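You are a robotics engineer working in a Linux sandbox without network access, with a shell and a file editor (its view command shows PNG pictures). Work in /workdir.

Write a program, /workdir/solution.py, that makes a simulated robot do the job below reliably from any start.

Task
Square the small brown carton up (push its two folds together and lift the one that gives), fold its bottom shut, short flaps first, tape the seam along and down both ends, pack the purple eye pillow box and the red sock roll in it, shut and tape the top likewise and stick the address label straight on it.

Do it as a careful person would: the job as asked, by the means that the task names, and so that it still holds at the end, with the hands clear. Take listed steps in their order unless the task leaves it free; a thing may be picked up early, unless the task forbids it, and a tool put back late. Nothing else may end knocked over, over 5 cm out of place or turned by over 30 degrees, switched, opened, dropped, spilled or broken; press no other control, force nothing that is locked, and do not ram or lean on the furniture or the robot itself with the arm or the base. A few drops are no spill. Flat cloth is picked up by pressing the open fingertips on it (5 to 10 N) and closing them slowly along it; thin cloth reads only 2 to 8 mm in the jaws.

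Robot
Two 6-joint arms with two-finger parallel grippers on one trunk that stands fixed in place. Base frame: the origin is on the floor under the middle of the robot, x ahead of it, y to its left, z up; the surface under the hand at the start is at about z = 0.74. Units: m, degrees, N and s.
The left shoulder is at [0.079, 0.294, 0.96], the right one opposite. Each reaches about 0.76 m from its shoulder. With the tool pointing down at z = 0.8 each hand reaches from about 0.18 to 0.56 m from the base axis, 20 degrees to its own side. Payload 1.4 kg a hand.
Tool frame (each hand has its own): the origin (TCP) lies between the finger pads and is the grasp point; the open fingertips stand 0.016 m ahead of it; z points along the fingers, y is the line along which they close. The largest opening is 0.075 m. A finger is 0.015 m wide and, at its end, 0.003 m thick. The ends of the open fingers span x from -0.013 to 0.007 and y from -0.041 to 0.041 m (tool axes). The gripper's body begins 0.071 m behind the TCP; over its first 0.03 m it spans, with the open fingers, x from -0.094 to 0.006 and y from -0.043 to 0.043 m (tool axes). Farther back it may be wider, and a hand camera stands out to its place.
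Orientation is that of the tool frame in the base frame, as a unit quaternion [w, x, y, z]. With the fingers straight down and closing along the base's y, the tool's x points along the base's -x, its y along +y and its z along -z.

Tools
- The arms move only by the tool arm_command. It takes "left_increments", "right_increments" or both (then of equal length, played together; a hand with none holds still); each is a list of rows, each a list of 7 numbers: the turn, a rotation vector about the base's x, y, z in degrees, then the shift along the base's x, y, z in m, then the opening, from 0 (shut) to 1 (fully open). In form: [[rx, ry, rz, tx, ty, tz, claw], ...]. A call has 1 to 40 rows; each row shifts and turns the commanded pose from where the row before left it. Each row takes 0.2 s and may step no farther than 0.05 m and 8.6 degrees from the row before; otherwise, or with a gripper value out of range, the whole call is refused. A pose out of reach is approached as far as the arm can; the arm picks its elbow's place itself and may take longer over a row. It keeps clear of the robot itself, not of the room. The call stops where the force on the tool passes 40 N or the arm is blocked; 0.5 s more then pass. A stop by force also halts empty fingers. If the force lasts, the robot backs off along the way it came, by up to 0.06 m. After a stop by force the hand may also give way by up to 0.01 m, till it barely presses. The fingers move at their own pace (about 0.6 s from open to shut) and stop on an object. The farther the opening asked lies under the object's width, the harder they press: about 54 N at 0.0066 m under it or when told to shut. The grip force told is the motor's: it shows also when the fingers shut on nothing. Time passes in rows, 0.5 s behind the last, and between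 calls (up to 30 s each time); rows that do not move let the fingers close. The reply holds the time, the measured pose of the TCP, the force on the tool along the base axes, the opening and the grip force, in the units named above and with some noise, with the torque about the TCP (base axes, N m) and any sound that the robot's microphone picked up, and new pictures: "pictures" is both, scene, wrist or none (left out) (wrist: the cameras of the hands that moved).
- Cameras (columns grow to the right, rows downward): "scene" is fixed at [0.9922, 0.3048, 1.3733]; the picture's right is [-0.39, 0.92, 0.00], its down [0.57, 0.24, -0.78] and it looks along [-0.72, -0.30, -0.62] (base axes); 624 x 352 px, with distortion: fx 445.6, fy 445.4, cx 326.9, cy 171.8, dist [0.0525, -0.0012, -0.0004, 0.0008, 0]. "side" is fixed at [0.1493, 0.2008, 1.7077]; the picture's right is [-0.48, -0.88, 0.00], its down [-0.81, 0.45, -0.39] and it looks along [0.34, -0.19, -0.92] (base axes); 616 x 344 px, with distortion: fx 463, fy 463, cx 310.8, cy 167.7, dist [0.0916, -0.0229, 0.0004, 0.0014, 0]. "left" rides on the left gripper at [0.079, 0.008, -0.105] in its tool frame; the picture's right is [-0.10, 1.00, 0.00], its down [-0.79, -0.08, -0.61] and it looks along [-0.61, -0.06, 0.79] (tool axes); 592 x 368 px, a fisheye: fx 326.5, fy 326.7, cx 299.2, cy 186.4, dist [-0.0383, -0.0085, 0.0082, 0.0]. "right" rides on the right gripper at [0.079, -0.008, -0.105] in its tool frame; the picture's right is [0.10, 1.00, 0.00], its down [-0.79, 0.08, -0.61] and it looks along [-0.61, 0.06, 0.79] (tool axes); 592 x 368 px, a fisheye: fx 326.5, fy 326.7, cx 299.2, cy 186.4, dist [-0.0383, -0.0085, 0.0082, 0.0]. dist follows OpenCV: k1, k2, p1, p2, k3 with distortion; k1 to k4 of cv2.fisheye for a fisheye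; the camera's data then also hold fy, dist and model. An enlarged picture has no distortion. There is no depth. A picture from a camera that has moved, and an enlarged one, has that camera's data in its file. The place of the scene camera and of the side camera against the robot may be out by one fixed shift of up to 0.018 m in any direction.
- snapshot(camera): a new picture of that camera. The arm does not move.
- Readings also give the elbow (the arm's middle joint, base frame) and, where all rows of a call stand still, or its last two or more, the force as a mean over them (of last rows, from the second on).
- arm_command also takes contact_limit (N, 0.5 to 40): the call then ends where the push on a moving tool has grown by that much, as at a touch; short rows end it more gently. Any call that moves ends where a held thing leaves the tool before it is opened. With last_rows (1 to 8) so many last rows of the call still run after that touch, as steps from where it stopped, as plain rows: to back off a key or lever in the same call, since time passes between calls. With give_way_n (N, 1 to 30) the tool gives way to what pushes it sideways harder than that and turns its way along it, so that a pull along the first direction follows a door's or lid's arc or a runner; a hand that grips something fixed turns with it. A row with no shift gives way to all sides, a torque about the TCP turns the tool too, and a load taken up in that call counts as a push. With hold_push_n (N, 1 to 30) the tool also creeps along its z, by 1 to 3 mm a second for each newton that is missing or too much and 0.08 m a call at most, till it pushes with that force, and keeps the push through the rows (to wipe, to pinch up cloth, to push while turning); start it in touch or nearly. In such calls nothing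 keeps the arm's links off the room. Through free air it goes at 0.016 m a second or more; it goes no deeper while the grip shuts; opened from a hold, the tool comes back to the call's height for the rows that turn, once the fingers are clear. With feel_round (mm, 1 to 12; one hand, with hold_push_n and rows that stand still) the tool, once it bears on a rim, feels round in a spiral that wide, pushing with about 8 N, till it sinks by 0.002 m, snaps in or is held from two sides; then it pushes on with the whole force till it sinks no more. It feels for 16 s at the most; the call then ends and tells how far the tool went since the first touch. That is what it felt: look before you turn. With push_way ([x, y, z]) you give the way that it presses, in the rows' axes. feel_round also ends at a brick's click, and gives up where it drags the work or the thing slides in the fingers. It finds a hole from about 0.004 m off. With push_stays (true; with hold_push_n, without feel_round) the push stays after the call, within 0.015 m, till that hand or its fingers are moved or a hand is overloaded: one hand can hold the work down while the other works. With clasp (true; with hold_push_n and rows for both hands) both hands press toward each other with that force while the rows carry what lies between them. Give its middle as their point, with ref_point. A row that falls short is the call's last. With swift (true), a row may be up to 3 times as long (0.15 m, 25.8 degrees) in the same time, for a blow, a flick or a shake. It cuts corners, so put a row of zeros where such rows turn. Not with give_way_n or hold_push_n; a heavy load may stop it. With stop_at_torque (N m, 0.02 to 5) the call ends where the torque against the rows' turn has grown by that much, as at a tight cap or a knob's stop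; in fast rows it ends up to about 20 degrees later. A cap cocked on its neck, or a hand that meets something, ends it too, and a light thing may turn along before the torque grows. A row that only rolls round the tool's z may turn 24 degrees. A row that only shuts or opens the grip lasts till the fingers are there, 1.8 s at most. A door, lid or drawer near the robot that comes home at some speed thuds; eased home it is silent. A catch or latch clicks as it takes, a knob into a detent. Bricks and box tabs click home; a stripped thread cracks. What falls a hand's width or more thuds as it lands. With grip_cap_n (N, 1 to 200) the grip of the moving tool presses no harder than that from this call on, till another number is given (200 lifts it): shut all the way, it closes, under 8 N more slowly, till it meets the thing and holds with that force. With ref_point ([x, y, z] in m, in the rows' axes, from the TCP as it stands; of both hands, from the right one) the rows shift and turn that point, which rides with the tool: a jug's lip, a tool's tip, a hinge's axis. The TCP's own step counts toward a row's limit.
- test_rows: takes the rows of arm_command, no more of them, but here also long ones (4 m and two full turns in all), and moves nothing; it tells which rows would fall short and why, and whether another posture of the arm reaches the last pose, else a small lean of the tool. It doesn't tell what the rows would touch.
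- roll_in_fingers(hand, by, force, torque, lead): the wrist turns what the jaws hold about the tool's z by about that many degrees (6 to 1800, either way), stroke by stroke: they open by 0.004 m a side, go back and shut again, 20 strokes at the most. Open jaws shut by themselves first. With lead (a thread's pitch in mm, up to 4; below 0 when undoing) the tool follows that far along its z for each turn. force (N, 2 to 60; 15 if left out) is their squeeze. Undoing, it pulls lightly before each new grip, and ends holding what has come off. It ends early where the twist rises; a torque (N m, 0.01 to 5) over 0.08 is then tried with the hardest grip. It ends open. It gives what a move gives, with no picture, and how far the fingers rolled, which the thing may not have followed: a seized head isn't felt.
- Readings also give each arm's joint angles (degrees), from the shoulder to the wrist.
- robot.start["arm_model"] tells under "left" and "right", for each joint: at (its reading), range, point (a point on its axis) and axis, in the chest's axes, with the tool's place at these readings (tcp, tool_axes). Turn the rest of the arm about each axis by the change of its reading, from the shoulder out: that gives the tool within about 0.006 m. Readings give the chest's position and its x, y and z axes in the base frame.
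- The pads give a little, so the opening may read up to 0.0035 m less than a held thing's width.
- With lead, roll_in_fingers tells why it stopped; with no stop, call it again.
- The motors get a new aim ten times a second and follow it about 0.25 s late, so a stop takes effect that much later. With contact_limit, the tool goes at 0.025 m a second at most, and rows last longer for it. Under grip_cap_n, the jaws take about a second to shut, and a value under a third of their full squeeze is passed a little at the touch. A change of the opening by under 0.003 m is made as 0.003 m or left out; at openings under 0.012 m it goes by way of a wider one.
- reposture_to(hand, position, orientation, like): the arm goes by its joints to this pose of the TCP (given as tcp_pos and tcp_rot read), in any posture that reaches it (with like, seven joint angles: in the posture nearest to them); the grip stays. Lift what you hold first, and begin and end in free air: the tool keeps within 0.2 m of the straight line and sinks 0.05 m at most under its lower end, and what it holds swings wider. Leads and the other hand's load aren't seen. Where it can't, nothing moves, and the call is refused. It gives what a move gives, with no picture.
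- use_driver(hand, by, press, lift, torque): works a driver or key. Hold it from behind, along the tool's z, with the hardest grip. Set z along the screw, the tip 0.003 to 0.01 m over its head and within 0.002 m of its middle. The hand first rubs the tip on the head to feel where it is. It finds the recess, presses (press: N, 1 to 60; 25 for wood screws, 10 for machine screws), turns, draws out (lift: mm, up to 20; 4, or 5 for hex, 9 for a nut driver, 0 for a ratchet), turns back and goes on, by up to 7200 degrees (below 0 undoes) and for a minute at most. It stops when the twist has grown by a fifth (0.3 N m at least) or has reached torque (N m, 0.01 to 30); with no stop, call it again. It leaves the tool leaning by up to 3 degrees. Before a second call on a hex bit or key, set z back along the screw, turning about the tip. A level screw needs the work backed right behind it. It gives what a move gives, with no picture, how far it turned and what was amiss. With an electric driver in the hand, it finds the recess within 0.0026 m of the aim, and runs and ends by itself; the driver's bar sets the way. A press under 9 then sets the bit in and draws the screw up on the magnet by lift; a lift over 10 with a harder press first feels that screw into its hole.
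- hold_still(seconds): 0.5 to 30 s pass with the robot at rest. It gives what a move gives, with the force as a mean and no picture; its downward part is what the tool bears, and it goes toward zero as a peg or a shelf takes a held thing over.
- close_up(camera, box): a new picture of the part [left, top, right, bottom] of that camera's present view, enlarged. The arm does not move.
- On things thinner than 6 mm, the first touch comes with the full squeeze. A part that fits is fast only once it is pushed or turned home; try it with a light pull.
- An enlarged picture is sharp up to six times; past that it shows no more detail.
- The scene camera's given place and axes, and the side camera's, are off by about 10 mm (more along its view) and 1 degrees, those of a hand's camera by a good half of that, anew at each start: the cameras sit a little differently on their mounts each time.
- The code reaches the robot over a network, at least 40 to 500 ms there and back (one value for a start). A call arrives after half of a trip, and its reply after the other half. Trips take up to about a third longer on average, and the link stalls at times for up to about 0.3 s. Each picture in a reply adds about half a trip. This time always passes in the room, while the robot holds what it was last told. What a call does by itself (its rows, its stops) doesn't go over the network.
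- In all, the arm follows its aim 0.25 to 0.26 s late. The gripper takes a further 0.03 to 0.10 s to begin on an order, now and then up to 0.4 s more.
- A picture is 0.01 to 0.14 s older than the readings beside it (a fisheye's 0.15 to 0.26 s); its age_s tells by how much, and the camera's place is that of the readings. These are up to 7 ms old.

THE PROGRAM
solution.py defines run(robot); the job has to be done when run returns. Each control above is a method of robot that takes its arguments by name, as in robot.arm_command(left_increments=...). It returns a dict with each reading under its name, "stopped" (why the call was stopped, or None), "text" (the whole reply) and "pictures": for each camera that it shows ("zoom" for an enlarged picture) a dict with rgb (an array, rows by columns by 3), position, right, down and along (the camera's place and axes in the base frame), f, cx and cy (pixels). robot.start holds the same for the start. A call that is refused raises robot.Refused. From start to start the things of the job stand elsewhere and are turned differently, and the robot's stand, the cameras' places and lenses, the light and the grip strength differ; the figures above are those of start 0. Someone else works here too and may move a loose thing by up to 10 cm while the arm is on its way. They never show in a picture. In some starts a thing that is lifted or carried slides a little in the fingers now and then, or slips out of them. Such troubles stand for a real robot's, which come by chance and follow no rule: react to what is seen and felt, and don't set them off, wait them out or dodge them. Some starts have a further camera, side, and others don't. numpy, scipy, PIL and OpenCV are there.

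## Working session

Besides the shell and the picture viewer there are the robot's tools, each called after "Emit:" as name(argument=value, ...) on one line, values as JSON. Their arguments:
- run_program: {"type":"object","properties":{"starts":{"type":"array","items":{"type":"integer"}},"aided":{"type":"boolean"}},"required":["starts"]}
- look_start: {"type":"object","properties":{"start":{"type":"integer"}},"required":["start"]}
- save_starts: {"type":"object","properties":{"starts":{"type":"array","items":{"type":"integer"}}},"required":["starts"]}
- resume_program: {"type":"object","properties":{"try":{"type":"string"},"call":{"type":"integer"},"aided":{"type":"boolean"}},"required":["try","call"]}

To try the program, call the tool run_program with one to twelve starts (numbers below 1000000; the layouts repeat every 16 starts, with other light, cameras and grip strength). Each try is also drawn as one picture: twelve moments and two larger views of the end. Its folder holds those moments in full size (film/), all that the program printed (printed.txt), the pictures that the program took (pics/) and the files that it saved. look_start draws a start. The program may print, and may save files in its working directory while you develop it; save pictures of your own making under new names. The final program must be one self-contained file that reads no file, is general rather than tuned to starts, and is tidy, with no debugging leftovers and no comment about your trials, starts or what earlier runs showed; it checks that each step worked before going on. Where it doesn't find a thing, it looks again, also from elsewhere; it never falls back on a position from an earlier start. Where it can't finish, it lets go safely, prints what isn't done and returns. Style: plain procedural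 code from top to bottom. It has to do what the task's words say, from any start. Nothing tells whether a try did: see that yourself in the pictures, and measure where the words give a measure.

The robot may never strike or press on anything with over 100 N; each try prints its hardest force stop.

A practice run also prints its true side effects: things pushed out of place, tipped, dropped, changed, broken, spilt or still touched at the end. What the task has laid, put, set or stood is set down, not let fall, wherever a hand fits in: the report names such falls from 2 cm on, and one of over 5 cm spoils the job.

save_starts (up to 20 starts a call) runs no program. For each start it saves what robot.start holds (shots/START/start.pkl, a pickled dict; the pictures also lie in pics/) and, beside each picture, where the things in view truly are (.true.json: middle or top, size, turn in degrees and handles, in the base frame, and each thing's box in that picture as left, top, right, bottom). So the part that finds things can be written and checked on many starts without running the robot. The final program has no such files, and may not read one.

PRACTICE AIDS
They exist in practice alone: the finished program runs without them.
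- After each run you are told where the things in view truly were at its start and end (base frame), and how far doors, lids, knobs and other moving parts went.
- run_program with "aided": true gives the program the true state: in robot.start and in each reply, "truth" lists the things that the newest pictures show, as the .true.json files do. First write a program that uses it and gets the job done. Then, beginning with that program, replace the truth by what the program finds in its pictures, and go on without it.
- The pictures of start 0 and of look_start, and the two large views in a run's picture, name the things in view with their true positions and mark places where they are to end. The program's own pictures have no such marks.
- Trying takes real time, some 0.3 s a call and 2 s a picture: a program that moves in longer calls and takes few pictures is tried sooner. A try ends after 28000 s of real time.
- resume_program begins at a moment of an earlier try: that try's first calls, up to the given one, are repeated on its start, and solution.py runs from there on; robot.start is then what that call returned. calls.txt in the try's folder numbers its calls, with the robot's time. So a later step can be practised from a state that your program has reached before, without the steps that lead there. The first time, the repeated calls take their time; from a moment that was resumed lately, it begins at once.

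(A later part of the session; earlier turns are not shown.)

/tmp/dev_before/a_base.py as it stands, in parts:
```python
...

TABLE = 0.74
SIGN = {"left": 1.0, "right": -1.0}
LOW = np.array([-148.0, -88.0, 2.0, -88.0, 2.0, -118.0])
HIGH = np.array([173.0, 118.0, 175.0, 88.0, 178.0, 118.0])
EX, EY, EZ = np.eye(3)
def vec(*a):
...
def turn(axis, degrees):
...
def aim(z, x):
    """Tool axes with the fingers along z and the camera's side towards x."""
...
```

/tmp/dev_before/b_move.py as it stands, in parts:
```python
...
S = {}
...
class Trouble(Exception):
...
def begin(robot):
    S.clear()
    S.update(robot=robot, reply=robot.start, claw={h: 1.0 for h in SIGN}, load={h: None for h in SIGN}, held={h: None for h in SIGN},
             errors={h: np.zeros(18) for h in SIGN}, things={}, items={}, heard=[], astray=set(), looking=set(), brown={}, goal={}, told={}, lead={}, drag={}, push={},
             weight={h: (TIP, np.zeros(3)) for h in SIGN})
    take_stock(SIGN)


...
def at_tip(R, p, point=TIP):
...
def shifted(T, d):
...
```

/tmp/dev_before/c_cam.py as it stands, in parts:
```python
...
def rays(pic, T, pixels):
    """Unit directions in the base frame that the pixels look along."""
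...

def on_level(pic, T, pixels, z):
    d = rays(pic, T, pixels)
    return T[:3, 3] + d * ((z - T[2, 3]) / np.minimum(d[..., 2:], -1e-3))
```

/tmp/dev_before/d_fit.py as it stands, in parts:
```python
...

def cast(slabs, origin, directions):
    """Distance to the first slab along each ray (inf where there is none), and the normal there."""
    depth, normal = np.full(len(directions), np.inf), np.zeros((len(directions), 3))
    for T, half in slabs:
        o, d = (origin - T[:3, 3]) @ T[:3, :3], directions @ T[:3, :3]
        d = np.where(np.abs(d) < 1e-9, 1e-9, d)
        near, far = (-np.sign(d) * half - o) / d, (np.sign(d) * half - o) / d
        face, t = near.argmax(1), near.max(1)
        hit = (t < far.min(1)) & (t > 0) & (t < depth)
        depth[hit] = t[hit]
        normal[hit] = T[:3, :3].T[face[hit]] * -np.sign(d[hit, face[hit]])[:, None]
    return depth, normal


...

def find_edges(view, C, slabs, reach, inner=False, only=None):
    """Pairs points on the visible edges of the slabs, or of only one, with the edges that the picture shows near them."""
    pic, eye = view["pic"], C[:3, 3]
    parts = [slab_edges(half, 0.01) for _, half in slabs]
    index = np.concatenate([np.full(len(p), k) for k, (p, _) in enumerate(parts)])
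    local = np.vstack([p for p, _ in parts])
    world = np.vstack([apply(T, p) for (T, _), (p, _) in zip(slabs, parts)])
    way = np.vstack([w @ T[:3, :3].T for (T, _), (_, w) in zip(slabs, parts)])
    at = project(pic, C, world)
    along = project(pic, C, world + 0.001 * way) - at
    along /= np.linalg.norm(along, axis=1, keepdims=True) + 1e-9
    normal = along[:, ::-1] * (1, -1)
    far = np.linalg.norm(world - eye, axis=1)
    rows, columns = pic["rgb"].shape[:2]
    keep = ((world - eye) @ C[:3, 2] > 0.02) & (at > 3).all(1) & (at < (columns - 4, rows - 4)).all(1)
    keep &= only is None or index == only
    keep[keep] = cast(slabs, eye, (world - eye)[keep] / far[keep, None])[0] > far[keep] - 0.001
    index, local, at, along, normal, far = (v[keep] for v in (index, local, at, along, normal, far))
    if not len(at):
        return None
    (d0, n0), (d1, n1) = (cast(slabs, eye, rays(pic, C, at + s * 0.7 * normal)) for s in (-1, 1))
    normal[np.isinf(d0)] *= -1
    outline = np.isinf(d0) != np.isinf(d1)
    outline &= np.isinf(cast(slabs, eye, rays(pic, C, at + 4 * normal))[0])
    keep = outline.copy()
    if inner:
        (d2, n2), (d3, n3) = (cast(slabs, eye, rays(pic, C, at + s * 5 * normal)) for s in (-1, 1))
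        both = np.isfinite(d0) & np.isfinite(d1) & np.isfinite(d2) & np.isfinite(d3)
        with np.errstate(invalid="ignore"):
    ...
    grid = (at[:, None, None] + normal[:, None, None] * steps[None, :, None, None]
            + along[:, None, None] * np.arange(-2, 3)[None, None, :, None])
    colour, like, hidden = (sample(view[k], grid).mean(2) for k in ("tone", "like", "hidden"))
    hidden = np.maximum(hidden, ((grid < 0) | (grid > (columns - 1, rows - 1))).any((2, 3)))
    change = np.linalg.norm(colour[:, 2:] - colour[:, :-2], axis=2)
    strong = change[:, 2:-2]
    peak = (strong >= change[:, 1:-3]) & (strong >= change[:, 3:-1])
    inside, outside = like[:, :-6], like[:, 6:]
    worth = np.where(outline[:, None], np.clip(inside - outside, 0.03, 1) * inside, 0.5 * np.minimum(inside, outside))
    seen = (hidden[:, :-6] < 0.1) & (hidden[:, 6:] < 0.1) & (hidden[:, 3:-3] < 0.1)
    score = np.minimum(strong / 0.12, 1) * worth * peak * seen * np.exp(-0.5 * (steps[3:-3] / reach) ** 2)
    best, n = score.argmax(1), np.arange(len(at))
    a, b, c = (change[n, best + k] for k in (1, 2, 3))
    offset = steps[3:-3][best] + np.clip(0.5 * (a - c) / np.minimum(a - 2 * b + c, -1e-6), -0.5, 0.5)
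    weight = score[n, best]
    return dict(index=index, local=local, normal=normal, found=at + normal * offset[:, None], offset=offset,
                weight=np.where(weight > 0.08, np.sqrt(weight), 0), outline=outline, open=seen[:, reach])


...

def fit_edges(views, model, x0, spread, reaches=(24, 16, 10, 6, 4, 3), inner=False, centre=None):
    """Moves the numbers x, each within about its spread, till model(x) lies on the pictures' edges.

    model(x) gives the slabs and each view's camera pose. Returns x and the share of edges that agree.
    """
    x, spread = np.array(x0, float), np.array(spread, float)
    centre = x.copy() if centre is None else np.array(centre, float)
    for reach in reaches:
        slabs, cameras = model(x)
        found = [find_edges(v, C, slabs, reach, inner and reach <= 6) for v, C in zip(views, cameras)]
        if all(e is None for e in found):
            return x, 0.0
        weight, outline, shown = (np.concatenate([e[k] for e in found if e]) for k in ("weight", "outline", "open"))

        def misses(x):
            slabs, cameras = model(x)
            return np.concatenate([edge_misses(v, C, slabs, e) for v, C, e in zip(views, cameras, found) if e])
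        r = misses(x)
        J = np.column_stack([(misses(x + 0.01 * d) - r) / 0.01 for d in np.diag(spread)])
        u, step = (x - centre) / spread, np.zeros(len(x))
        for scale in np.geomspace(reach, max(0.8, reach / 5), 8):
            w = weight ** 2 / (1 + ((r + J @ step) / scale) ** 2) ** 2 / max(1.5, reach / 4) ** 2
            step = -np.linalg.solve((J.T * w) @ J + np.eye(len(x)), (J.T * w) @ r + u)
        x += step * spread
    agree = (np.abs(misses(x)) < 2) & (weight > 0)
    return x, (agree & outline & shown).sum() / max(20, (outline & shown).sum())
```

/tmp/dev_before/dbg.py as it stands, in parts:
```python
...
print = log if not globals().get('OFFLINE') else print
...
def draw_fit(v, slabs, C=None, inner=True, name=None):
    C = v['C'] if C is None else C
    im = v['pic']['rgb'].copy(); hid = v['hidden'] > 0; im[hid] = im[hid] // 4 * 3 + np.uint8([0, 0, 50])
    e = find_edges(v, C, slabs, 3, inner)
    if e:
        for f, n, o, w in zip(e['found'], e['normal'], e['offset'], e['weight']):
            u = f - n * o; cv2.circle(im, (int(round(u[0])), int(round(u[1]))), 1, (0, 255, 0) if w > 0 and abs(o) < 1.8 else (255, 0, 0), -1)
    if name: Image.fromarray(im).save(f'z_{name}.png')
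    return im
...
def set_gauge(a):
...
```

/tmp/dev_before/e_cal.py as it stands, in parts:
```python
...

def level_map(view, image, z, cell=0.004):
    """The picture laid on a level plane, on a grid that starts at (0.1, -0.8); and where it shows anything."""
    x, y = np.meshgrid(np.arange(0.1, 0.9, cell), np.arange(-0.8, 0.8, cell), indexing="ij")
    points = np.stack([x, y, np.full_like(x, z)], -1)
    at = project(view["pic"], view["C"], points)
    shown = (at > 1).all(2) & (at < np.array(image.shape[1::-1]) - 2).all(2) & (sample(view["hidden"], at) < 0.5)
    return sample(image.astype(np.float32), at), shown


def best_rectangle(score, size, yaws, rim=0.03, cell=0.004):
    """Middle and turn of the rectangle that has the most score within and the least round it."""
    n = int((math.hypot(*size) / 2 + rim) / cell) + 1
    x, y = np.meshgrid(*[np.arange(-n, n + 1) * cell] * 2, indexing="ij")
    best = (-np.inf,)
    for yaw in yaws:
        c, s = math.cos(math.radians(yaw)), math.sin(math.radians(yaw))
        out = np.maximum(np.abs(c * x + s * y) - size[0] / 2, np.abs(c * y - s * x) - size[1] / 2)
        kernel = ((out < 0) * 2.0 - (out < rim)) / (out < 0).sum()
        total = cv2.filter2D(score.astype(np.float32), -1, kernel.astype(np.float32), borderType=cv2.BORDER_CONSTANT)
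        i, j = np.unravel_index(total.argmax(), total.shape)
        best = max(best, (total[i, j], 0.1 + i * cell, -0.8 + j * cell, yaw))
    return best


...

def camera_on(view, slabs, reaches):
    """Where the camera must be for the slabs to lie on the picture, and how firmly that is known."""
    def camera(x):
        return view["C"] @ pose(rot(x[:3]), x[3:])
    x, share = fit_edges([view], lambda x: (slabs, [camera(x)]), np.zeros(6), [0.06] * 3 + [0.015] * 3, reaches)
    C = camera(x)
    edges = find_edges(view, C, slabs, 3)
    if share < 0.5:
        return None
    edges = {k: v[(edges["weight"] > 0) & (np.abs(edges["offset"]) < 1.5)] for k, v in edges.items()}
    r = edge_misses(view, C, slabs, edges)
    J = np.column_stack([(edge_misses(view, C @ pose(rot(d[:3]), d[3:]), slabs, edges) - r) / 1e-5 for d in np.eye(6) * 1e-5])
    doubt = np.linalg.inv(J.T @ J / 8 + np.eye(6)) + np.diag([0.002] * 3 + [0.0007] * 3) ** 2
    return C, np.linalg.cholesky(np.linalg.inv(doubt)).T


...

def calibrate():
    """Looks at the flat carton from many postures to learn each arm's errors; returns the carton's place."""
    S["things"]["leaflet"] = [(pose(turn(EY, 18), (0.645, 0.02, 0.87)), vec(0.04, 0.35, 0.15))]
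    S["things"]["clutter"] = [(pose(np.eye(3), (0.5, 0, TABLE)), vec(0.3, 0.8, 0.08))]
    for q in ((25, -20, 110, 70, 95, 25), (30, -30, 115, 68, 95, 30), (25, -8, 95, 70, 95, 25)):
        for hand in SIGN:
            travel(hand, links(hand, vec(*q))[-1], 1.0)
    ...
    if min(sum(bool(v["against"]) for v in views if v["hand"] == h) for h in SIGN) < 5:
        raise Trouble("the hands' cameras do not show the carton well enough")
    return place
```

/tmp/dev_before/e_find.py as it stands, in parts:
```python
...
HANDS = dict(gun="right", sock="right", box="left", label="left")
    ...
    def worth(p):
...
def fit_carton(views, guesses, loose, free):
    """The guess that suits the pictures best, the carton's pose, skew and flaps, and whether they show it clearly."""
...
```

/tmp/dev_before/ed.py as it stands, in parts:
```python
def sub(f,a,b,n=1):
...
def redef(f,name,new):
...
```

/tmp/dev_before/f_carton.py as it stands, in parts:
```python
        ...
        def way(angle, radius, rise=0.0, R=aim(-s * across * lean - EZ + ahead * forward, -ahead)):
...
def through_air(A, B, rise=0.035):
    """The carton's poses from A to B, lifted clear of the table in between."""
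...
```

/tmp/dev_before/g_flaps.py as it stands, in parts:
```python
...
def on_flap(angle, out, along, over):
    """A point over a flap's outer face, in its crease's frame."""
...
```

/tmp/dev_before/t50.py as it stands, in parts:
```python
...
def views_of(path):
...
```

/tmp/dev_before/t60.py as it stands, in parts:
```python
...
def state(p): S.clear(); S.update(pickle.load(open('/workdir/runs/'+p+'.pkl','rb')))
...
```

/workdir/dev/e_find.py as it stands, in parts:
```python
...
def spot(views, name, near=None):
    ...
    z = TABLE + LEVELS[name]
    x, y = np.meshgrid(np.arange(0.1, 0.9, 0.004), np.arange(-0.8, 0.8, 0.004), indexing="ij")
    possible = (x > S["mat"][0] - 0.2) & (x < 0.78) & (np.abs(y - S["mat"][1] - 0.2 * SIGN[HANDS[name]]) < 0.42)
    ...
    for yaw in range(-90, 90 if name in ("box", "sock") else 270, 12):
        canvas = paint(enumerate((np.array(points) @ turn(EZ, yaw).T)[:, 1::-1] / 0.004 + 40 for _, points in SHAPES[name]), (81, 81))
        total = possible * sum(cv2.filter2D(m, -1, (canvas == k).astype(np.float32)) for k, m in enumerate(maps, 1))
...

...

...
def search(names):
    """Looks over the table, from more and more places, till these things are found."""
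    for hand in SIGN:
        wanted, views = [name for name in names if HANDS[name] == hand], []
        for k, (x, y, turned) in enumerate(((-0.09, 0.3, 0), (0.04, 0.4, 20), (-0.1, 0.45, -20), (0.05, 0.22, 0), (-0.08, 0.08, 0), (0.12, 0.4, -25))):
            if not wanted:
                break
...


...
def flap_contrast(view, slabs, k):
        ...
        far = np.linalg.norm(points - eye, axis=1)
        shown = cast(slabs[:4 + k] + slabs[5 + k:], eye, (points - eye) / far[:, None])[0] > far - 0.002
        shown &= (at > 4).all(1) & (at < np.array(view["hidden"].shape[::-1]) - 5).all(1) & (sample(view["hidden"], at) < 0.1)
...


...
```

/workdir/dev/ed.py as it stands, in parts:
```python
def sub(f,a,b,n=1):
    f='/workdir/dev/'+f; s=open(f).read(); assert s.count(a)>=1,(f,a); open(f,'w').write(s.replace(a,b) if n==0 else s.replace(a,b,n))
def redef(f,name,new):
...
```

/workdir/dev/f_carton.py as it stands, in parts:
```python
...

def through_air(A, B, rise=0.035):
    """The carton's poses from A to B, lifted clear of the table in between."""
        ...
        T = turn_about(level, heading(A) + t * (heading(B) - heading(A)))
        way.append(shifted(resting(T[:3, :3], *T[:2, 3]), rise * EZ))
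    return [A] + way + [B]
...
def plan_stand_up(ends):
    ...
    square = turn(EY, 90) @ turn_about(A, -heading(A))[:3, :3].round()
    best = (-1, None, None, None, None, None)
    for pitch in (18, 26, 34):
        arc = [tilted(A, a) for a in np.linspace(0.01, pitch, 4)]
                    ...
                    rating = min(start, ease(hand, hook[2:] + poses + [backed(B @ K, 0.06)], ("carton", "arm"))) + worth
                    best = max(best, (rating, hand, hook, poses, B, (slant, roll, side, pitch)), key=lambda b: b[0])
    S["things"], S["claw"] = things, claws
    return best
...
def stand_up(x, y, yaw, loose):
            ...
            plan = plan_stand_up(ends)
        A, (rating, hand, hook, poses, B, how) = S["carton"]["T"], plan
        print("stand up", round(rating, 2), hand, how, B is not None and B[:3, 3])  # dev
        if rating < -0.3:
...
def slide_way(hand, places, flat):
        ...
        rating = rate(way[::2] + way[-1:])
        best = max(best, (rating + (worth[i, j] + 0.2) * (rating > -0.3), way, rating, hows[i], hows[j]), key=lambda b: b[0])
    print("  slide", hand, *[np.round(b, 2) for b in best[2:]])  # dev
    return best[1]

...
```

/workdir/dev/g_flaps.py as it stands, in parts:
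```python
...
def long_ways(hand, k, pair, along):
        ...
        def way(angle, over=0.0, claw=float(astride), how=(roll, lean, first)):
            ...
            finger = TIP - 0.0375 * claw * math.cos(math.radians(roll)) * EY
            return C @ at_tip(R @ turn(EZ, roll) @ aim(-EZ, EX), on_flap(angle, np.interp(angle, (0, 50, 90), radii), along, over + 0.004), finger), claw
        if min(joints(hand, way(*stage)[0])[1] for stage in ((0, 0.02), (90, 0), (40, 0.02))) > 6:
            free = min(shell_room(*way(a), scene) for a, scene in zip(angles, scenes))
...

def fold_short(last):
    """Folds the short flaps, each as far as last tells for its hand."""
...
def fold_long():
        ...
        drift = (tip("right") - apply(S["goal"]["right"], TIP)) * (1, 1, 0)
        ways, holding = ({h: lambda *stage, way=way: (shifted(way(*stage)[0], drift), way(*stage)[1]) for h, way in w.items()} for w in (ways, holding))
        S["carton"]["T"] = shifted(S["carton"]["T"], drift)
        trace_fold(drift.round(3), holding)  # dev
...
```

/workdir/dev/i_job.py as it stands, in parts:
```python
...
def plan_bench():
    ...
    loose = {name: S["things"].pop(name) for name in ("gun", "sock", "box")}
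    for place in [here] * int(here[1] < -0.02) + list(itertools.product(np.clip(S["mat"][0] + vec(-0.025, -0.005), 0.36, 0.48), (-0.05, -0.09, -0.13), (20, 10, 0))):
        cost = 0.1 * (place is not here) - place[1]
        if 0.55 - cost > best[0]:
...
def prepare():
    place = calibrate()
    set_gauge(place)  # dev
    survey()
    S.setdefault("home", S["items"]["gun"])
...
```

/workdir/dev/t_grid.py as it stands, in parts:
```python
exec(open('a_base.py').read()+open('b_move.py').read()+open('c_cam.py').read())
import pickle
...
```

```bash
cd /workdir; cat > /tmp/t_same.py <<'E'
from t60 import *
for f in ('116_start117/v_c09','116_start103/v_c20'):
    views,d=views_of(f'/workdir/runs/{f}.pkl'); b,st,c=fit_carton(views,[S['carton']['T']],True,[0,2]); print(st[0][:3,3],st[1],st[2],c)
state('116_start117/shut1'); print(through_air(S['carton']['T'],S['carton']['T'])[1][:3,3])
E
./py.sh /tmp/t_same.py; cat > /tmp/e1.py <<'E'
from ed import *
redef('c_cam.py','on_level','')
redef('b_move.py','reach','')
redef('d_fit.py','cast','''
def cast(slabs, origin, directions):
    """Distance to the first slab along each ray; inf where there is none."""
    depth = np.full(len(directions), np.inf)
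    for T, half in slabs:
        o, d = (origin - T[:3, 3]) @ T[:3, :3], directions @ T[:3, :3]
        d = np.where(np.abs(d) < 1e-9, 1e-9, d)
        near, far = ((-np.sign(d) * half - o) / d).max(1), ((np.sign(d) * half - o) / d).min(1)
        hit = (near < far) & (near > 0) & (near < depth)
        depth[hit] = near[hit]
    return depth
''')
sub('e_find.py','far[:, None])[0] > far - 0.002','far[:, None]) > far - 0.002')
f='d_fit.py'
sub(f,'def find_edges(view, C, slabs, reach, inner=False, only=None):','def find_edges(view, C, slabs, reach):')
sub(f,'Pairs points on the visible edges of the slabs, or of only one, with','Pairs points on the outline of the slabs with')
sub(f,'    keep &= only is None or index == only\n','')
sub(f,'far[keep, None])[0] > far[keep] - 0.001','far[keep, None]) > far[keep] - 0.001')
sub(f,'index, local, at, along, normal, far = (v[keep] for v in (index, local, at, along, normal, far))','index, local, at, along, normal = (v[keep] for v in (index, local, at, along, normal))')
s=open('/workdir/dev/'+f).read(); a=s.index('    (d0, n0), (d1, n1) ='); b=s.index('    if not len(at):',a)
sub(f,s[a:b],'''    behind, before = (np.isinf(cast(slabs, eye, rays(pic, C, at + s * 0.7 * normal))) for s in (-1, 1))
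    normal[behind] *= -1
    keep = (behind != before) & np.isinf(cast(slabs, eye, rays(pic, C, at + 4 * normal)))
    index, local, at, along, normal = (v[keep] for v in (index, local, at, along, normal))
''')
sub(f,'np.where(outline[:, None], np.clip(inside - outside, 0.03, 1) * inside, 0.5 * np.minimum(inside, outside))','np.clip(inside - outside, 0.03, 1) * inside')
sub(f,' outline=outline, open=',' open=')
sub(f,'reaches=(24, 16, 10, 6, 4, 3), inner=False, centre=None):','reaches):')
sub(f,'''    x, spread = np.array(x0, float), np.array(spread, float)
    centre = x.copy() if centre is None else np.array(centre, float)
''','''    x, spread = np.array(x0, float), np.array(spread, float)
''')
sub(f,'(x - centre) / spread','(x - x0) / spread')
sub(f,', inner and reach <= 6)',')')
sub(f,'weight, outline, shown = (np.concatenate([e[k] for e in found if e]) for k in ("weight", "outline", "open"))','weight, shown = (np.concatenate([e[k] for e in found if e]) for k in ("weight", "open"))')
sub(f,'(agree & outline & shown).sum() / max(20, (outline & shown).sum())','(agree & shown).sum() / max(20, shown.sum())')
sub('dbg.py','find_edges(v, C, slabs, 3, inner)','find_edges(v, C, slabs, 3)')
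f='e_cal.py'
sub(f,'def level_map(view, image, z, cell=0.004):','def level_map(view, image, z):')
sub(f,'np.arange(0.1, 0.9, cell), np.arange(-0.8, 0.8, cell)','np.arange(0.1, 0.9, CELL), np.arange(-0.8, 0.8, CELL)')
sub(f,'rim=0.03, cell=0.004):','rim=0.03):')
sub(f,'rim) / cell)','rim) / CELL)'); sub(f,'n + 1) * cell]','n + 1) * CELL]'); sub(f,'0.1 + i * cell, -0.8 + j * cell','0.1 + i * CELL, -0.8 + j * CELL')
sub('a_base.py','TABLE = 0.74\n','TABLE = 0.74\nCELL = 0.004\n')
sub('e_find.py','np.arange(0.1, 0.9, 0.004), np.arange(-0.8, 0.8, 0.004)','np.arange(0.1, 0.9, CELL), np.arange(-0.8, 0.8, CELL)')
sub('e_find.py','[:, 1::-1] / 0.004 + 40','[:, 1::-1] / CELL + 40')
sub(f,'(30, -30, 115, 68, 95, 30), (25, -8, 95, 70, 95, 25)','(32, -28, 118, 74, 95, 32), (18, -10, 105, 72, 95, 18)')
sub('f_carton.py','def through_air(A, B, rise=0.035):','def through_air(A, B):'); sub('f_carton.py','*T[:2, 3]), rise * EZ))','*T[:2, 3]), 0.035 * EZ))')
sub('f_carton.py','    best = (-1, None, None, None, None, None)\n','    best = (-1, None, None, None, None)\n')
sub('f_carton.py','''                    best = max(best, (rating, hand, hook, poses, B, (slant, roll, side, pitch)), key=lambda b: b[0])
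''','''                    if rating > best[0]: S["how"] = slant, roll, side, pitch  # dev
                    best = max(best, (rating, hand, hook, poses, B), key=lambda b: b[0])
''')
sub('f_carton.py','(rating, hand, hook, poses, B, how) =','(rating, hand, hook, poses, B) ='); sub('f_carton.py','hand, how, B is','hand, S.get("how"), B is')
sub('f_carton.py','''        best = max(best, (rating + (worth[i, j] + 0.2) * (rating > -0.3), way, rating, hows[i], hows[j]), key=lambda b: b[0])
    print("  slide", hand, *[np.round(b, 2) for b in best[2:]])  # dev
''','''        best = max(best, (rating + (worth[i, j] + 0.2) * (rating > -0.3), way), key=lambda b: b[0])
    if best[0] < 0.4: print("  slide", hand, round(best[0], 2))  # dev
''')
sub('i_job.py','''    place = calibrate()
    set_gauge(place)  # dev
''','''    calibrate()
''')
sub(f,'''        raise Trouble("the hands' cameras do not show the carton well enough")
    return place''','''        raise Trouble("the hands' cameras do not show the carton well enough")
    set_gauge(place)  # dev''')
sub(f,"to learn each arm's errors; returns the carton's place.","to learn each arm's errors, and notes the carton and the mat.")
sub('b_move.py','''heard=[], astray=set(), looking=set(), brown={}, goal={}, told={}, lead={}, drag={}, push={},
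             weight=''','''heard=[], astray=set(), looking=set(), brown={},
             goal={}, told={}, lead={}, drag={}, push={}, weight=''')
sub('e_find.py','''        wanted, views = [name for name in names if HANDS[name] == hand], []
        for k, (x, y, turned) in enumerate(((-0.09, 0.3, 0), (0.04, 0.4, 20), (-0.1, 0.45, -20), (0.05, 0.22, 0), (-0.08, 0.08, 0), (0.12, 0.4, -25))):
''','''        wanted, views = [name for name in names if HANDS[name] == hand], []
        for k, (x, y, turned) in enumerate(looks):
''')
sub('e_find.py','''till these things are found."""
''','''till these things are found."""
    looks = (-0.09, 0.3, 0), (0.04, 0.4, 20), (-0.1, 0.45, -20), (0.05, 0.22, 0), (-0.08, 0.08, 0), (0.12, 0.4, -25)
''')
sub('g_flaps.py','''            return C @ at_tip(R @ turn(EZ, roll) @ aim(-EZ, EX), on_flap(angle, np.interp(angle, (0, 50, 90), radii), along, over + 0.004), finger), claw
''','''            touch = on_flap(angle, np.interp(angle, (0, 50, 90), radii), along, over + 0.004)
            return C @ at_tip(R @ turn(EZ, roll) @ aim(-EZ, EX), touch, finger), claw
''')
sub('g_flaps.py','''        ways, holding = ({h: lambda *stage, way=way: (shifted(way(*stage)[0], drift), way(*stage)[1]) for h, way in w.items()} for w in (ways, holding))
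''','''        ways, holding = drifted(ways, drift), drifted(holding, drift)
''')
sub('g_flaps.py','''def fold_short(last):''','''def drifted(ways, drift):
    return {h: lambda *stage, way=way: (shifted(way(*stage)[0], drift), way(*stage)[1]) for h, way in ways.items()}


def fold_short(last):''')
sub('i_job.py','''    for place in [here] * int(here[1] < -0.02) + list(itertools.product(np.clip(S["mat"][0] + vec(-0.025, -0.005), 0.36, 0.48), (-0.05, -0.09, -0.13), (20, 10, 0))):
''','''    places = itertools.product(np.clip(S["mat"][0] + vec(-0.025, -0.005), 0.36, 0.48), (-0.05, -0.09, -0.13), (20, 10, 0))
    for place in [here] * int(here[1] < -0.02) + list(places):
''')
E
./py.sh /tmp/e1.py;  ./py.sh /tmp/t_same.py; ./f.sh; python3 dev/lint.py; ./b.sh x50; echo STOP=9 >> solution.py; python3 -m py_compile solution.py
```

```text
[ 0.4769 -0.1147  0.8668] 87.4864013300686 [54. 90. 51. 90.  0.  0.  0.  0.] 0.8423645320197044
[0.4669 0.0148 0.7925] 87.60706722314683 [81. 90. 27. 90. 51. 90. 48. 90.] 0.721030042918455
[ 0.4744 -0.1161  0.9018]
[ 0.4769 -0.1147  0.8668] 87.4864013300686 [54. 90. 51. 90.  0.  0.  0.  0.] 0.8423645320197044
[0.4669 0.0148 0.7925] 87.60706722314683 [81. 90. 27. 90. 51. 90. 48. 90.] 0.721030042918455
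[ 0.4744 -0.1161  0.9018]
2483 ../solution.py
unused ['run'] dup []
undefined []
{'camera side': 2}
['print(f"Not done as asked: the label is on, but {abs(x[2]):.0f} degrees askew.")', 'print(f"Not done, as {why}: {\', \'.join(what for what, _ in STEPS[n:])}.")', 'print("Not done: taking the hands away.")']
longest 150 0
```

Emit:
run_program(starts=[120,121,122,123,124,125,126,127,128,129,130,131], aided=true)

```text
start 120: the program ran to its end; ended at 1525 s after 825 calls; force stops 5, the hardest at 43 N; side effects: none; picture: runs/120_start120/film.png
truly, at the start (base frame, m): small brown carton middle [0.418, 0.062, 0.742], turned -82.0 degrees; purple eye pillow box middle [0.33, 0.273, 0.758], turned -22.0 degrees; small brown carton inside top [0.374, 0.056, 0.818], turned -82.0 degrees; red sock roll middle [0.334, -0.27, 0.76], turned 105.0 degrees; address label middle [0.482, 0.315, 0.815], turned -78.0 degrees; small brown carton back bottom flap middle [0.351, -0.099, 0.751], turned to 0.0 degrees (shut 90.0, open 0.0); small brown carton back wall middle [0.439, -0.086, 0.751], turned to 178.0 degrees (shut 90.0, open 0.0); small brown carton front bottom flap middle [0.33, 0.05, 0.742], turned to 0.0 degrees (shut 90.0, open 0.0); small brown carton left bottom flap middle [0.329, 0.085, 0.748], turned to 0.0 degrees (shut 90.0, open 0.0); small brown carton back top flap middle [0.527, -0.073, 0.751], turned to 0.0 degrees (shut 90.0, open 0.0); small brown carton left wall middle [0.413, 0.097, 0.748], turned to 2.0 degrees (shut 90.0, open 0.0); label feeder middle [0.508, 0.321, 0.777], turned -78.0 degrees; small brown carton left top flap middle [0.497, 0.109, 0.748], turned to 0.0 degrees (shut 90.0, open 0.0);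 small brown carton front top flap middle [0.506, 0.075, 0.742], turned to 0.0 degrees (shut 90.0, open 0.0); red tape gun middle [0.435, -0.424, 0.769], turned 6.0 degrees; carton leaflet middle [0.74, -0.007, 0.873], turned -84.0 degrees
truly, at the end (base frame, m): small brown carton middle [0.47, 0.071, 0.792], turned -49.0 degrees; purple eye pillow box middle [0.412, -0.029, 0.765], turned -137.0 degrees; small brown carton inside top [0.412, 0.02, 0.748], turned -49.0 degrees; red sock roll middle [0.464, 0.013, 0.767], turned 46.0 degrees; address label middle [0.482, 0.315, 0.815], turned -78.0 degrees; red tape gun middle [0.437, -0.429, 0.769], turned 7.0 degrees; small brown carton left top flap middle [0.341, 0.102, 0.877], turned to 1.5 degrees (shut 90.0, open 0.0); label feeder middle [0.508, 0.321, 0.777], turned -78.0 degrees; small brown carton left wall middle [0.341, 0.102, 0.792], turned to 87.5 degrees (shut 90.0, open 0.0); small brown carton back top flap middle [0.358, -0.035, 0.881], turned to 0.7 degrees (shut 90.0, open 0.0); small brown carton front top flap middle [0.468, 0.069, 0.881], turned to 4.4 degrees (shut 90.0, open 0.0); small brown carton right top flap middle [0.487, -0.066, 0.877], turned to 1.5 degrees (shut 90.0, open 0.0); small brown carton left bottom flap middle [0.367, 0.075, 0.747], turned to 91.8 degrees (shut 90.0, open 0.0); small brown carton back wall middle [0.358, -0.035, 0.792], turned to 92.5 degrees (shut 90.0, open 0.0); small brown carton right wall middle [0.487, -0.067, 0.792], turned to 87.5 degrees (shut 90.0, open 0.0)
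truly, parts that move: small brown carton back bottom flap turns from 90 (shut) to 0 (open) degrees: 0 at the start, -12.1 to 90.3 on the way, 90 at the end; small brown carton back wall turns from 90 (shut) to 0 (open) degrees: 178 at the start, 45 to 178 on the way, 92.5 at the end; small brown carton front bottom flap turns from 90 (shut) to 0 (open) degrees: 0 at the start, -9.3 to 90.4 on the way, 90 at the end; small brown carton left bottom flap turns from 90 (shut) to 0 (open) degrees: 0 at the start, 0 to 165.1 on the way, 91.8 at the end; small brown carton back top flap turns from 90 (shut) to 0 (open) degrees: 0 at the start, -7.6 to 7.2 on the way, 0.7 at the end; small brown carton left wall turns from 90 (shut) to 0 (open) degrees: 2 at the start, 2 to 135 on the way, 87.5 at the end; small brown carton left top flap turns from 90 (shut) to 0 (open) degrees: 0 at the start, -1.4 to 3.5 on the way, 1.5 at the end; small brown carton front top flap turns from 90 (shut) to 0 (open) degrees: 0 at the start, 0 to 18.7 on the way, 4.4 at the end

start 121: the program ran to its end; ended at 1248 s after 789 calls; force stops 0; side effects: none; picture: runs/120_start121/film.png
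truly, at the start (base frame, m): small brown carton middle [0.366, 0.178, 0.742], turned -90.0 degrees; purple eye pillow box middle [0.371, 0.389, 0.758], turned 14.0 degrees; small brown carton inside top [0.322, 0.178, 0.818], turned -90.0 degrees; red sock roll middle [0.389, -0.138, 0.76], turned -99.0 degrees; address label middle [0.502, 0.436, 0.815], turned -90.0 degrees; small brown carton back bottom flap middle [0.277, 0.028, 0.751], turned to 0.0 degrees (shut 90.0, open 0.0); small brown carton back wall middle [0.366, 0.028, 0.751], turned to 178.0 degrees (shut 90.0, open 0.0); small brown carton back top flap middle [0.454, 0.028, 0.751], turned to 0.0 degrees (shut 90.0, open 0.0); small brown carton right top flap middle [0.45, -0.007, 0.744], turned to -0.0 degrees (shut 90.0, open 0.0); small brown carton front bottom flap middle [0.277, 0.178, 0.742], turned to 0.0 degrees (shut 90.0, open 0.0); label feeder middle [0.528, 0.436, 0.777], turned -90.0 degrees; small brown carton left bottom flap middle [0.281, 0.213, 0.748], turned to 0.0 degrees (shut 90.0, open 0.0); small brown carton left wall middle [0.366, 0.213, 0.748], turned to 2.0 degrees (shut 90.0, open 0.0); small brown carton front top flap middle [0.455, 0.178, 0.742], turned to 0.0 degrees (shut 90.0, open 0.0); small brown carton left top flap middle [0.451, 0.213, 0.748], turned to 0.0 degrees (shut 90.0, open 0.0); red tape gun middle [0.483, -0.312, 0.769], turned 26.0 degrees
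truly, at the end (base frame, m): small brown carton middle [0.486, 0.061, 0.792], turned -50.0 degrees; small brown carton inside top [0.427, 0.012, 0.748], turned -50.0 degrees; address label middle [0.397, -0.018, 0.845], turned -140.0 degrees; red tape gun middle [0.481, -0.313, 0.769], turned 27.0 degrees; label feeder middle [0.528, 0.436, 0.777], turned -90.0 degrees; small brown carton left wall middle [0.357, 0.095, 0.792], turned to 87.4 degrees (shut 90.0, open 0.0); small brown carton left top flap middle [0.383, 0.067, 0.839], turned to 90.4 degrees (shut 90.0, open 0.0); small brown carton back wall middle [0.372, -0.043, 0.792], turned to 92.6 degrees (shut 90.0, open 0.0); small brown carton back top flap middle [0.402, -0.018, 0.843], turned to 90.2 degrees (shut 90.0, open 0.0); small brown carton front top flap middle [0.457, 0.036, 0.843], turned to 90.2 degrees (shut 90.0, open 0.0); small brown carton right top flap middle [0.475, -0.048, 0.839], turned to 89.9 degrees (shut 90.0, open 0.0); small brown carton right wall middle [0.501, -0.077, 0.792], turned to 87.4 degrees (shut 90.0, open 0.0)
truly, parts that move: small brown carton back bottom flap turns from 90 (shut) to 0 (open) degrees: 0 at the start, -2.8 to 90.3 on the way, 90 at the end; small brown carton back wall turns from 90 (shut) to 0 (open) degrees: 178 at the start, 45 to 178 on the way, 92.6 at the end; small brown carton back top flap turns from 90 (shut) to 0 (open) degrees: 0 at the start, -1.4 to 90.3 on the way, 90.2 at the end; small brown carton right top flap turns from 90 (shut) to 0 (open) degrees: -0 at the start, -0.1 to 125.8 on the way, 89.9 at the end; small brown carton front bottom flap turns from 90 (shut) to 0 (open) degrees: 0 at the start, -2.4 to 90.4 on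 the way, 90 at the end; small brown carton left bottom flap turns from 90 (shut) to 0 (open) degrees: 0 at the start, 0 to 156.8 on the way, 89.7 at the end; small brown carton left wall turns from 90 (shut) to 0 (open) degrees: 2 at the start, 2 to 135 on the way, 87.4 at the end; small brown carton front top flap turns from 90 (shut) to 0 (open) degrees: 0 at the start, -1.6 to 90.3 on the way, 90.2 at the end

start 122: the program ran to its end; ended at 1216 s after 784 calls; force stops 0; side effects: none; picture: runs/120_start122/film.png
truly, at the start (base frame, m): small brown carton middle [0.404, 0.049, 0.742], turned -76.0 degrees; purple eye pillow box middle [0.333, 0.251, 0.758], turned 46.0 degrees; small brown carton inside top [0.361, 0.038, 0.818], turned -76.0 degrees; red sock roll middle [0.473, -0.276, 0.76], turned -69.0 degrees; address label middle [0.453, 0.282, 0.815], turned -86.0 degrees; small brown carton back bottom flap middle [0.353, -0.118, 0.751], turned to 0.0 degrees (shut 90.0, open 0.0); small brown carton back wall middle [0.44, -0.097, 0.751], turned to 178.0 degrees (shut 90.0, open 0.0); small brown carton front bottom flap middle [0.318, 0.028, 0.742], turned to 0.0 degrees (shut 90.0, open 0.0); label feeder middle [0.479, 0.283, 0.777], turned -86.0 degrees; small brown carton left bottom flap middle [0.313, 0.063, 0.748], turned to 0.0 degrees (shut 90.0, open 0.0); small brown carton left wall middle [0.396, 0.083, 0.748], turned to 2.0 degrees (shut 90.0, open 0.0); small brown carton left top flap middle [0.478, 0.103, 0.748], turned to 0.0 degrees (shut 90.0, open 0.0); small brown carton back top flap middle [0.526, -0.076, 0.751], turned to 0.0 degrees (shut 90.0, open 0.0); small brown carton front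 top flap middle [0.49, 0.07, 0.742], turned to 0.0 degrees (shut 90.0, open 0.0); red tape gun middle [0.532, -0.416, 0.769], turned 4.0 degrees; carton leaflet middle [0.743, 0.002, 0.873], turned -94.0 degrees
truly, at the end (base frame, m): small brown carton middle [0.48, -0.084, 0.792], turned -50.0 degrees; address label middle [0.397, -0.164, 0.845], turned -141.0 degrees; small brown carton back wall middle [0.366, -0.187, 0.792], turned to 92.6 degrees (shut 90.0, open 0.0); small brown carton back top flap middle [0.395, -0.162, 0.843], turned to 90.2 degrees (shut 90.0, open 0.0); label feeder middle [0.479, 0.283, 0.777], turned -86.0 degrees; small brown carton right top flap middle [0.469, -0.193, 0.839], turned to 89.9 degrees (shut 90.0, open 0.0); small brown carton right wall middle [0.494, -0.221, 0.792], turned to 87.4 degrees (shut 90.0, open 0.0); small brown carton back bottom flap middle [0.395, -0.162, 0.742], turned to 90.0 degrees (shut 90.0, open 0.0); red tape gun middle [0.533, -0.416, 0.769], turned 4.0 degrees; small brown carton left top flap middle [0.377, -0.078, 0.839], turned to 89.9 degrees (shut 90.0, open 0.0); small brown carton front top flap middle [0.45, -0.108, 0.843], turned to 90.2 degrees (shut 90.0, open 0.0); small brown carton left wall middle [0.351, -0.049, 0.792], turned to 87.4 degrees (shut 90.0, open 0.0)
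truly, parts that move: small brown carton back bottom flap turns from 90 (shut) to 0 (open) degrees: 0 at the start, -0.2 to 90.3 on the way, 90 at the end; small brown carton back wall turns from 90 (shut) to 0 (open) degrees: 178 at the start, 45 to 178 on the way, 92.6 at the end; small brown carton front bottom flap turns from 90 (shut) to 0 (open) degrees: 0 at the start, 0 to 90.3 on the way, 90 at the end; small brown carton left bottom flap turns from 90 (shut) to 0 (open) degrees: 0 at the start, 0 to 154.8 on the way, 89.7 at the end; small brown carton left wall turns from 90 (shut) to 0 (open) degrees: 2 at the start, 2 to 135 on the way, 87.4 at the end; small brown carton left top flap turns from 90 (shut) to 0 (open) degrees: 0 at the start, 0 to 152.8 on the way, 89.9 at the end; small brown carton back top flap turns from 90 (shut) to 0 (open) degrees: 0 at the start, -4.5 to 90.3 on the way, 90.2 at the end; small brown carton front top flap turns from 90 (shut) to 0 (open) degrees: 0 at the start, -0.6 to 90.3 on the way, 90.2 at the end

start 123: the program ran to its end; ended at 1213 s after 771 calls; force stops 0; side effects: none; picture: runs/120_start123/film.png
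truly, at the start (base frame, m): small brown carton middle [0.469, 0.031, 0.742], turned -94.0 degrees; purple eye pillow box middle [0.387, 0.294, 0.758], turned 25.0 degrees; small brown carton inside top [0.425, 0.035, 0.818], turned -94.0 degrees; red sock roll middle [0.403, -0.262, 0.76], turned -85.0 degrees; address label middle [0.517, 0.366, 0.815], turned -100.0 degrees; small brown carton back bottom flap middle [0.369, -0.112, 0.751], turned to 0.0 degrees (shut 90.0, open 0.0); small brown carton left bottom flap middle [0.387, 0.073, 0.748], turned to 0.0 degrees (shut 90.0, open 0.0); small brown carton back wall middle [0.458, -0.118, 0.751], turned to 178.0 degrees (shut 90.0, open 0.0); small brown carton front bottom flap middle [0.38, 0.038, 0.742], turned to 0.0 degrees (shut 90.0, open 0.0); small brown carton left wall middle [0.472, 0.066, 0.748], turned to 2.0 degrees (shut 90.0, open 0.0); small brown carton back top flap middle [0.546, -0.125, 0.751], turned to 0.0 degrees (shut 90.0, open 0.0); label feeder middle [0.543, 0.361, 0.777], turned -100.0 degrees; small brown carton left top flap middle [0.556, 0.06, 0.748], turned to 0.0 degrees (shut 90.0, open 0.0); small brown carton front top flap middle [0.558, 0.025, 0.742], turned to 0.0 degrees (shut 90.0, open 0.0)
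truly, at the end (base frame, m): small brown carton middle [0.474, -0.074, 0.792], turned -46.0 degrees; address label middle [0.394, -0.161, 0.846], turned -137.0 degrees; small brown carton back wall middle [0.367, -0.185, 0.792], turned to 92.6 degrees (shut 90.0, open 0.0); small brown carton back top flap middle [0.395, -0.158, 0.843], turned to 90.2 degrees (shut 90.0, open 0.0); small brown carton right top flap middle [0.47, -0.184, 0.839], turned to 89.9 degrees (shut 90.0, open 0.0); small brown carton right wall middle [0.497, -0.211, 0.792], turned to 87.4 degrees (shut 90.0, open 0.0); label feeder middle [0.543, 0.361, 0.777], turned -100.0 degrees; small brown carton left top flap middle [0.371, -0.075, 0.839], turned to 89.9 degrees (shut 90.0, open 0.0); small brown carton front top flap middle [0.446, -0.101, 0.843], turned to 90.2 degrees (shut 90.0, open 0.0); small brown carton left wall middle [0.343, -0.049, 0.792], turned to 87.4 degrees (shut 90.0, open 0.0); red tape gun middle [0.622, -0.405, 0.769], turned -8.0 degrees
truly, parts that move: small brown carton back bottom flap turns from 90 (shut) to 0 (open) degrees: 0 at the start, -2 to 90.3 on the way, 90 at the end; small brown carton left bottom flap turns from 90 (shut) to 0 (open) degrees: 0 at the start, 0 to 156.7 on the way, 89.7 at the end; small brown carton back wall turns from 90 (shut) to 0 (open) degrees: 178 at the start, 45 to 178 on the way, 92.6 at the end; small brown carton front bottom flap turns from 90 (shut) to 0 (open) degrees: 0 at the start, -0.3 to 90.4 on the way, 90 at the end; small brown carton left wall turns from 90 (shut) to 0 (open) degrees: 2 at the start, 2 to 135 on the way, 87.4 at the end; small brown carton back top flap turns from 90 (shut) to 0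 (open) degrees: 0 at the start, -0.8 to 90.3 on the way, 90.2 at the end; small brown carton left top flap turns from 90 (shut) to 0 (open) degrees: 0 at the start, 0 to 151.7 on the way, 89.9 at the end; small brown carton front top flap turns from 90 (shut) to 0 (open) degrees: 0 at the start, -0.4 to 90.3 on the way, 90.2 at the end

start 124: the program ran to its end; ended at 1174 s after 781 calls; force stops 0; side effects: none; picture: runs/120_start124/film.png
truly, at the start (base frame, m): small brown carton middle [0.474, 0.125, 0.742], turned -69.0 degrees; purple eye pillow box middle [0.522, 0.315, 0.758], turned 91.0 degrees; small brown carton inside top [0.432, 0.109, 0.818], turned -69.0 degrees; red sock roll middle [0.377, -0.159, 0.76], turned 64.0 degrees; address label middle [0.598, 0.485, 0.815], turned -102.0 degrees; small brown carton front bottom flap middle [0.391, 0.094, 0.742], turned to 0.0 degrees (shut 90.0, open 0.0); small brown carton back bottom flap middle [0.444, -0.047, 0.751], turned to 0.0 degrees (shut 90.0, open 0.0); small brown carton left bottom flap middle [0.382, 0.128, 0.748], turned to 0.0 degrees (shut 90.0, open 0.0); small brown carton back wall middle [0.527, -0.015, 0.751], turned to 178.0 degrees (shut 90.0, open 0.0); small brown carton left wall middle [0.462, 0.158, 0.748], turned to 2.0 degrees (shut 90.0, open 0.0); small brown carton left top flap middle [0.541, 0.188, 0.748], turned to 0.0 degrees (shut 90.0, open 0.0); small brown carton front top flap middle [0.557, 0.156, 0.742], turned to 0.0 degrees (shut 90.0, open 0.0); small brown carton back top flap middle [0.61, 0.016, 0.751], turned to 0.0 degrees (shut 90.0, open 0.0); red tape gun middle [0.503, -0.293, 0.769], turned 1.0 degrees
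truly, at the end (base frame, m): small brown carton middle [0.484, 0.066, 0.792], turned -50.0 degrees; small brown carton inside top [0.426, 0.016, 0.748], turned -50.0 degrees; address label middle [0.398, -0.016, 0.845], turned -140.0 degrees; red tape gun middle [0.506, -0.297, 0.769], turned 0.0 degrees; small brown carton left wall middle [0.355, 0.099, 0.792], turned to 87.4 degrees (shut 90.0, open 0.0); small brown carton left top flap middle [0.381, 0.071, 0.839], turned to 89.9 degrees (shut 90.0, open 0.0); small brown carton back wall middle [0.371, -0.039, 0.792], turned to 92.6 degrees (shut 90.0, open 0.0); small brown carton back top flap middle [0.4, -0.014, 0.843], turned to 90.2 degrees (shut 90.0, open 0.0); small brown carton right top flap middle [0.474, -0.044, 0.839], turned to 89.9 degrees (shut 90.0, open 0.0); small brown carton front top flap middle [0.455, 0.041, 0.843], turned to 90.2 degrees (shut 90.0, open 0.0); label feeder middle [0.623, 0.48, 0.777], turned -102.0 degrees; small brown carton right wall middle [0.5, -0.072, 0.792], turned to 87.4 degrees (shut 90.0, open 0.0)
truly, parts that move: small brown carton front bottom flap turns from 90 (shut) to 0 (open) degrees: 0 at the start, -0.5 to 90.3 on the way, 90 at the end; small brown carton back bottom flap turns from 90 (shut) to 0 (open) degrees: 0 at the start, -0.9 to 90.3 on the way, 90 at the end; small brown carton left bottom flap turns from 90 (shut) to 0 (open) degrees: 0 at the start, 0 to 153.6 on the way, 89.7 at the end; small brown carton back wall turns from 90 (shut) to 0 (open) degrees: 178 at the start, 45 to 178 on the way, 92.6 at the end; small brown carton left wall turns from 90 (shut) to 0 (open) degrees: 2 at the start, 2 to 135 on the way, 87.4 at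 the end; small brown carton left top flap turns from 90 (shut) to 0 (open) degrees: 0 at the start, 0 to 150 on the way, 89.9 at the end; small brown carton front top flap turns from 90 (shut) to 0 (open) degrees: 0 at the start, 0 to 90.3 on the way, 90.2 at the end; small brown carton back top flap turns from 90 (shut) to 0 (open) degrees: 0 at the start, -0.9 to 90.3 on the way, 90.2 at the end

start 125: the program ran to its end; ended at 1450 s after 745 calls; force stops 0; side effects: none; picture: runs/120_start125/film.png
truly, at the start (base frame, m): small brown carton middle [0.394, 0.036, 0.742], turned -70.0 degrees; purple eye pillow box middle [0.306, 0.255, 0.758], turned 169.0 degrees; small brown carton inside top [0.352, 0.02, 0.818], turned -70.0 degrees; red sock roll middle [0.455, -0.309, 0.76], turned -52.0 degrees; address label middle [0.481, 0.314, 0.815], turned -119.0 degrees; small brown carton back bottom flap middle [0.363, -0.136, 0.751], turned to 0.0 degrees (shut 90.0, open 0.0); small brown carton front bottom flap middle [0.311, 0.005, 0.742], turned to 0.0 degrees (shut 90.0, open 0.0); small brown carton back wall middle [0.446, -0.105, 0.751], turned to 178.0 degrees (shut 90.0, open 0.0); small brown carton left bottom flap middle [0.302, 0.039, 0.748], turned to 0.0 degrees (shut 90.0, open 0.0); small brown carton left wall middle [0.382, 0.069, 0.748], turned to 2.0 degrees (shut 90.0, open 0.0); label feeder middle [0.504, 0.301, 0.777], turned -119.0 degrees; small brown carton left top flap middle [0.462, 0.098, 0.748], turned to 0.0 degrees (shut 90.0, open 0.0); small brown carton front top flap middle [0.477, 0.067, 0.742], turned to 0.0 degrees (shut 90.0, open 0.0); small brown carton back top flap middle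 [0.529, -0.074, 0.751], turned to 0.0 degrees (shut 90.0, open 0.0)
truly, at the end (base frame, m): small brown carton middle [0.467, -0.081, 0.792], turned -47.0 degrees; address label middle [0.393, -0.161, 0.846], turned -136.0 degrees; small brown carton back wall middle [0.359, -0.19, 0.792], turned to 92.5 degrees (shut 90.0, open 0.0); small brown carton back top flap middle [0.387, -0.164, 0.843], turned to 90.2 degrees (shut 90.0, open 0.0); small brown carton right top flap middle [0.462, -0.19, 0.839], turned to 89.9 degrees (shut 90.0, open 0.0); label feeder middle [0.504, 0.301, 0.777], turned -119.0 degrees; small brown carton right wall middle [0.489, -0.218, 0.792], turned to 87.5 degrees (shut 90.0, open 0.0); small brown carton left top flap middle [0.364, -0.08, 0.839], turned to 89.9 degrees (shut 90.0, open 0.0); small brown carton front top flap middle [0.439, -0.107, 0.843], turned to 90.2 degrees (shut 90.0, open 0.0); red tape gun middle [0.545, -0.456, 0.769], turned 5.0 degrees; small brown carton left wall middle [0.337, -0.053, 0.792], turned to 87.5 degrees (shut 90.0, open 0.0)
truly, parts that move: small brown carton back bottom flap turns from 90 (shut) to 0 (open) degrees: 0 at the start, -0.1 to 90.3 on the way, 90 at the end; small brown carton front bottom flap turns from 90 (shut) to 0 (open) degrees: 0 at the start, 0 to 90.3 on the way, 90 at the end; small brown carton back wall turns from 90 (shut) to 0 (open) degrees: 178 at the start, 45 to 178 on the way, 92.5 at the end; small brown carton left bottom flap turns from 90 (shut) to 0 (open) degrees: 0 at the start, 0 to 152.5 on the way, 89.7 at the end; small brown carton left wall turns from 90 (shut) to 0 (open) degrees: 2 at the start, 2 to 135 on the way, 87.5 at the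 end; small brown carton left top flap turns from 90 (shut) to 0 (open) degrees: 0 at the start, 0 to 152 on the way, 89.9 at the end; small brown carton front top flap turns from 90 (shut) to 0 (open) degrees: 0 at the start, -1.6 to 90.3 on the way, 90.2 at the end; small brown carton back top flap turns from 90 (shut) to 0 (open) degrees: 0 at the start, -2.7 to 90.3 on the way, 90.2 at the end

start 126: the program ran to its end; ended at 1364 s after 734 calls; force stops 0; side effects: none; picture: runs/120_start126/film.png
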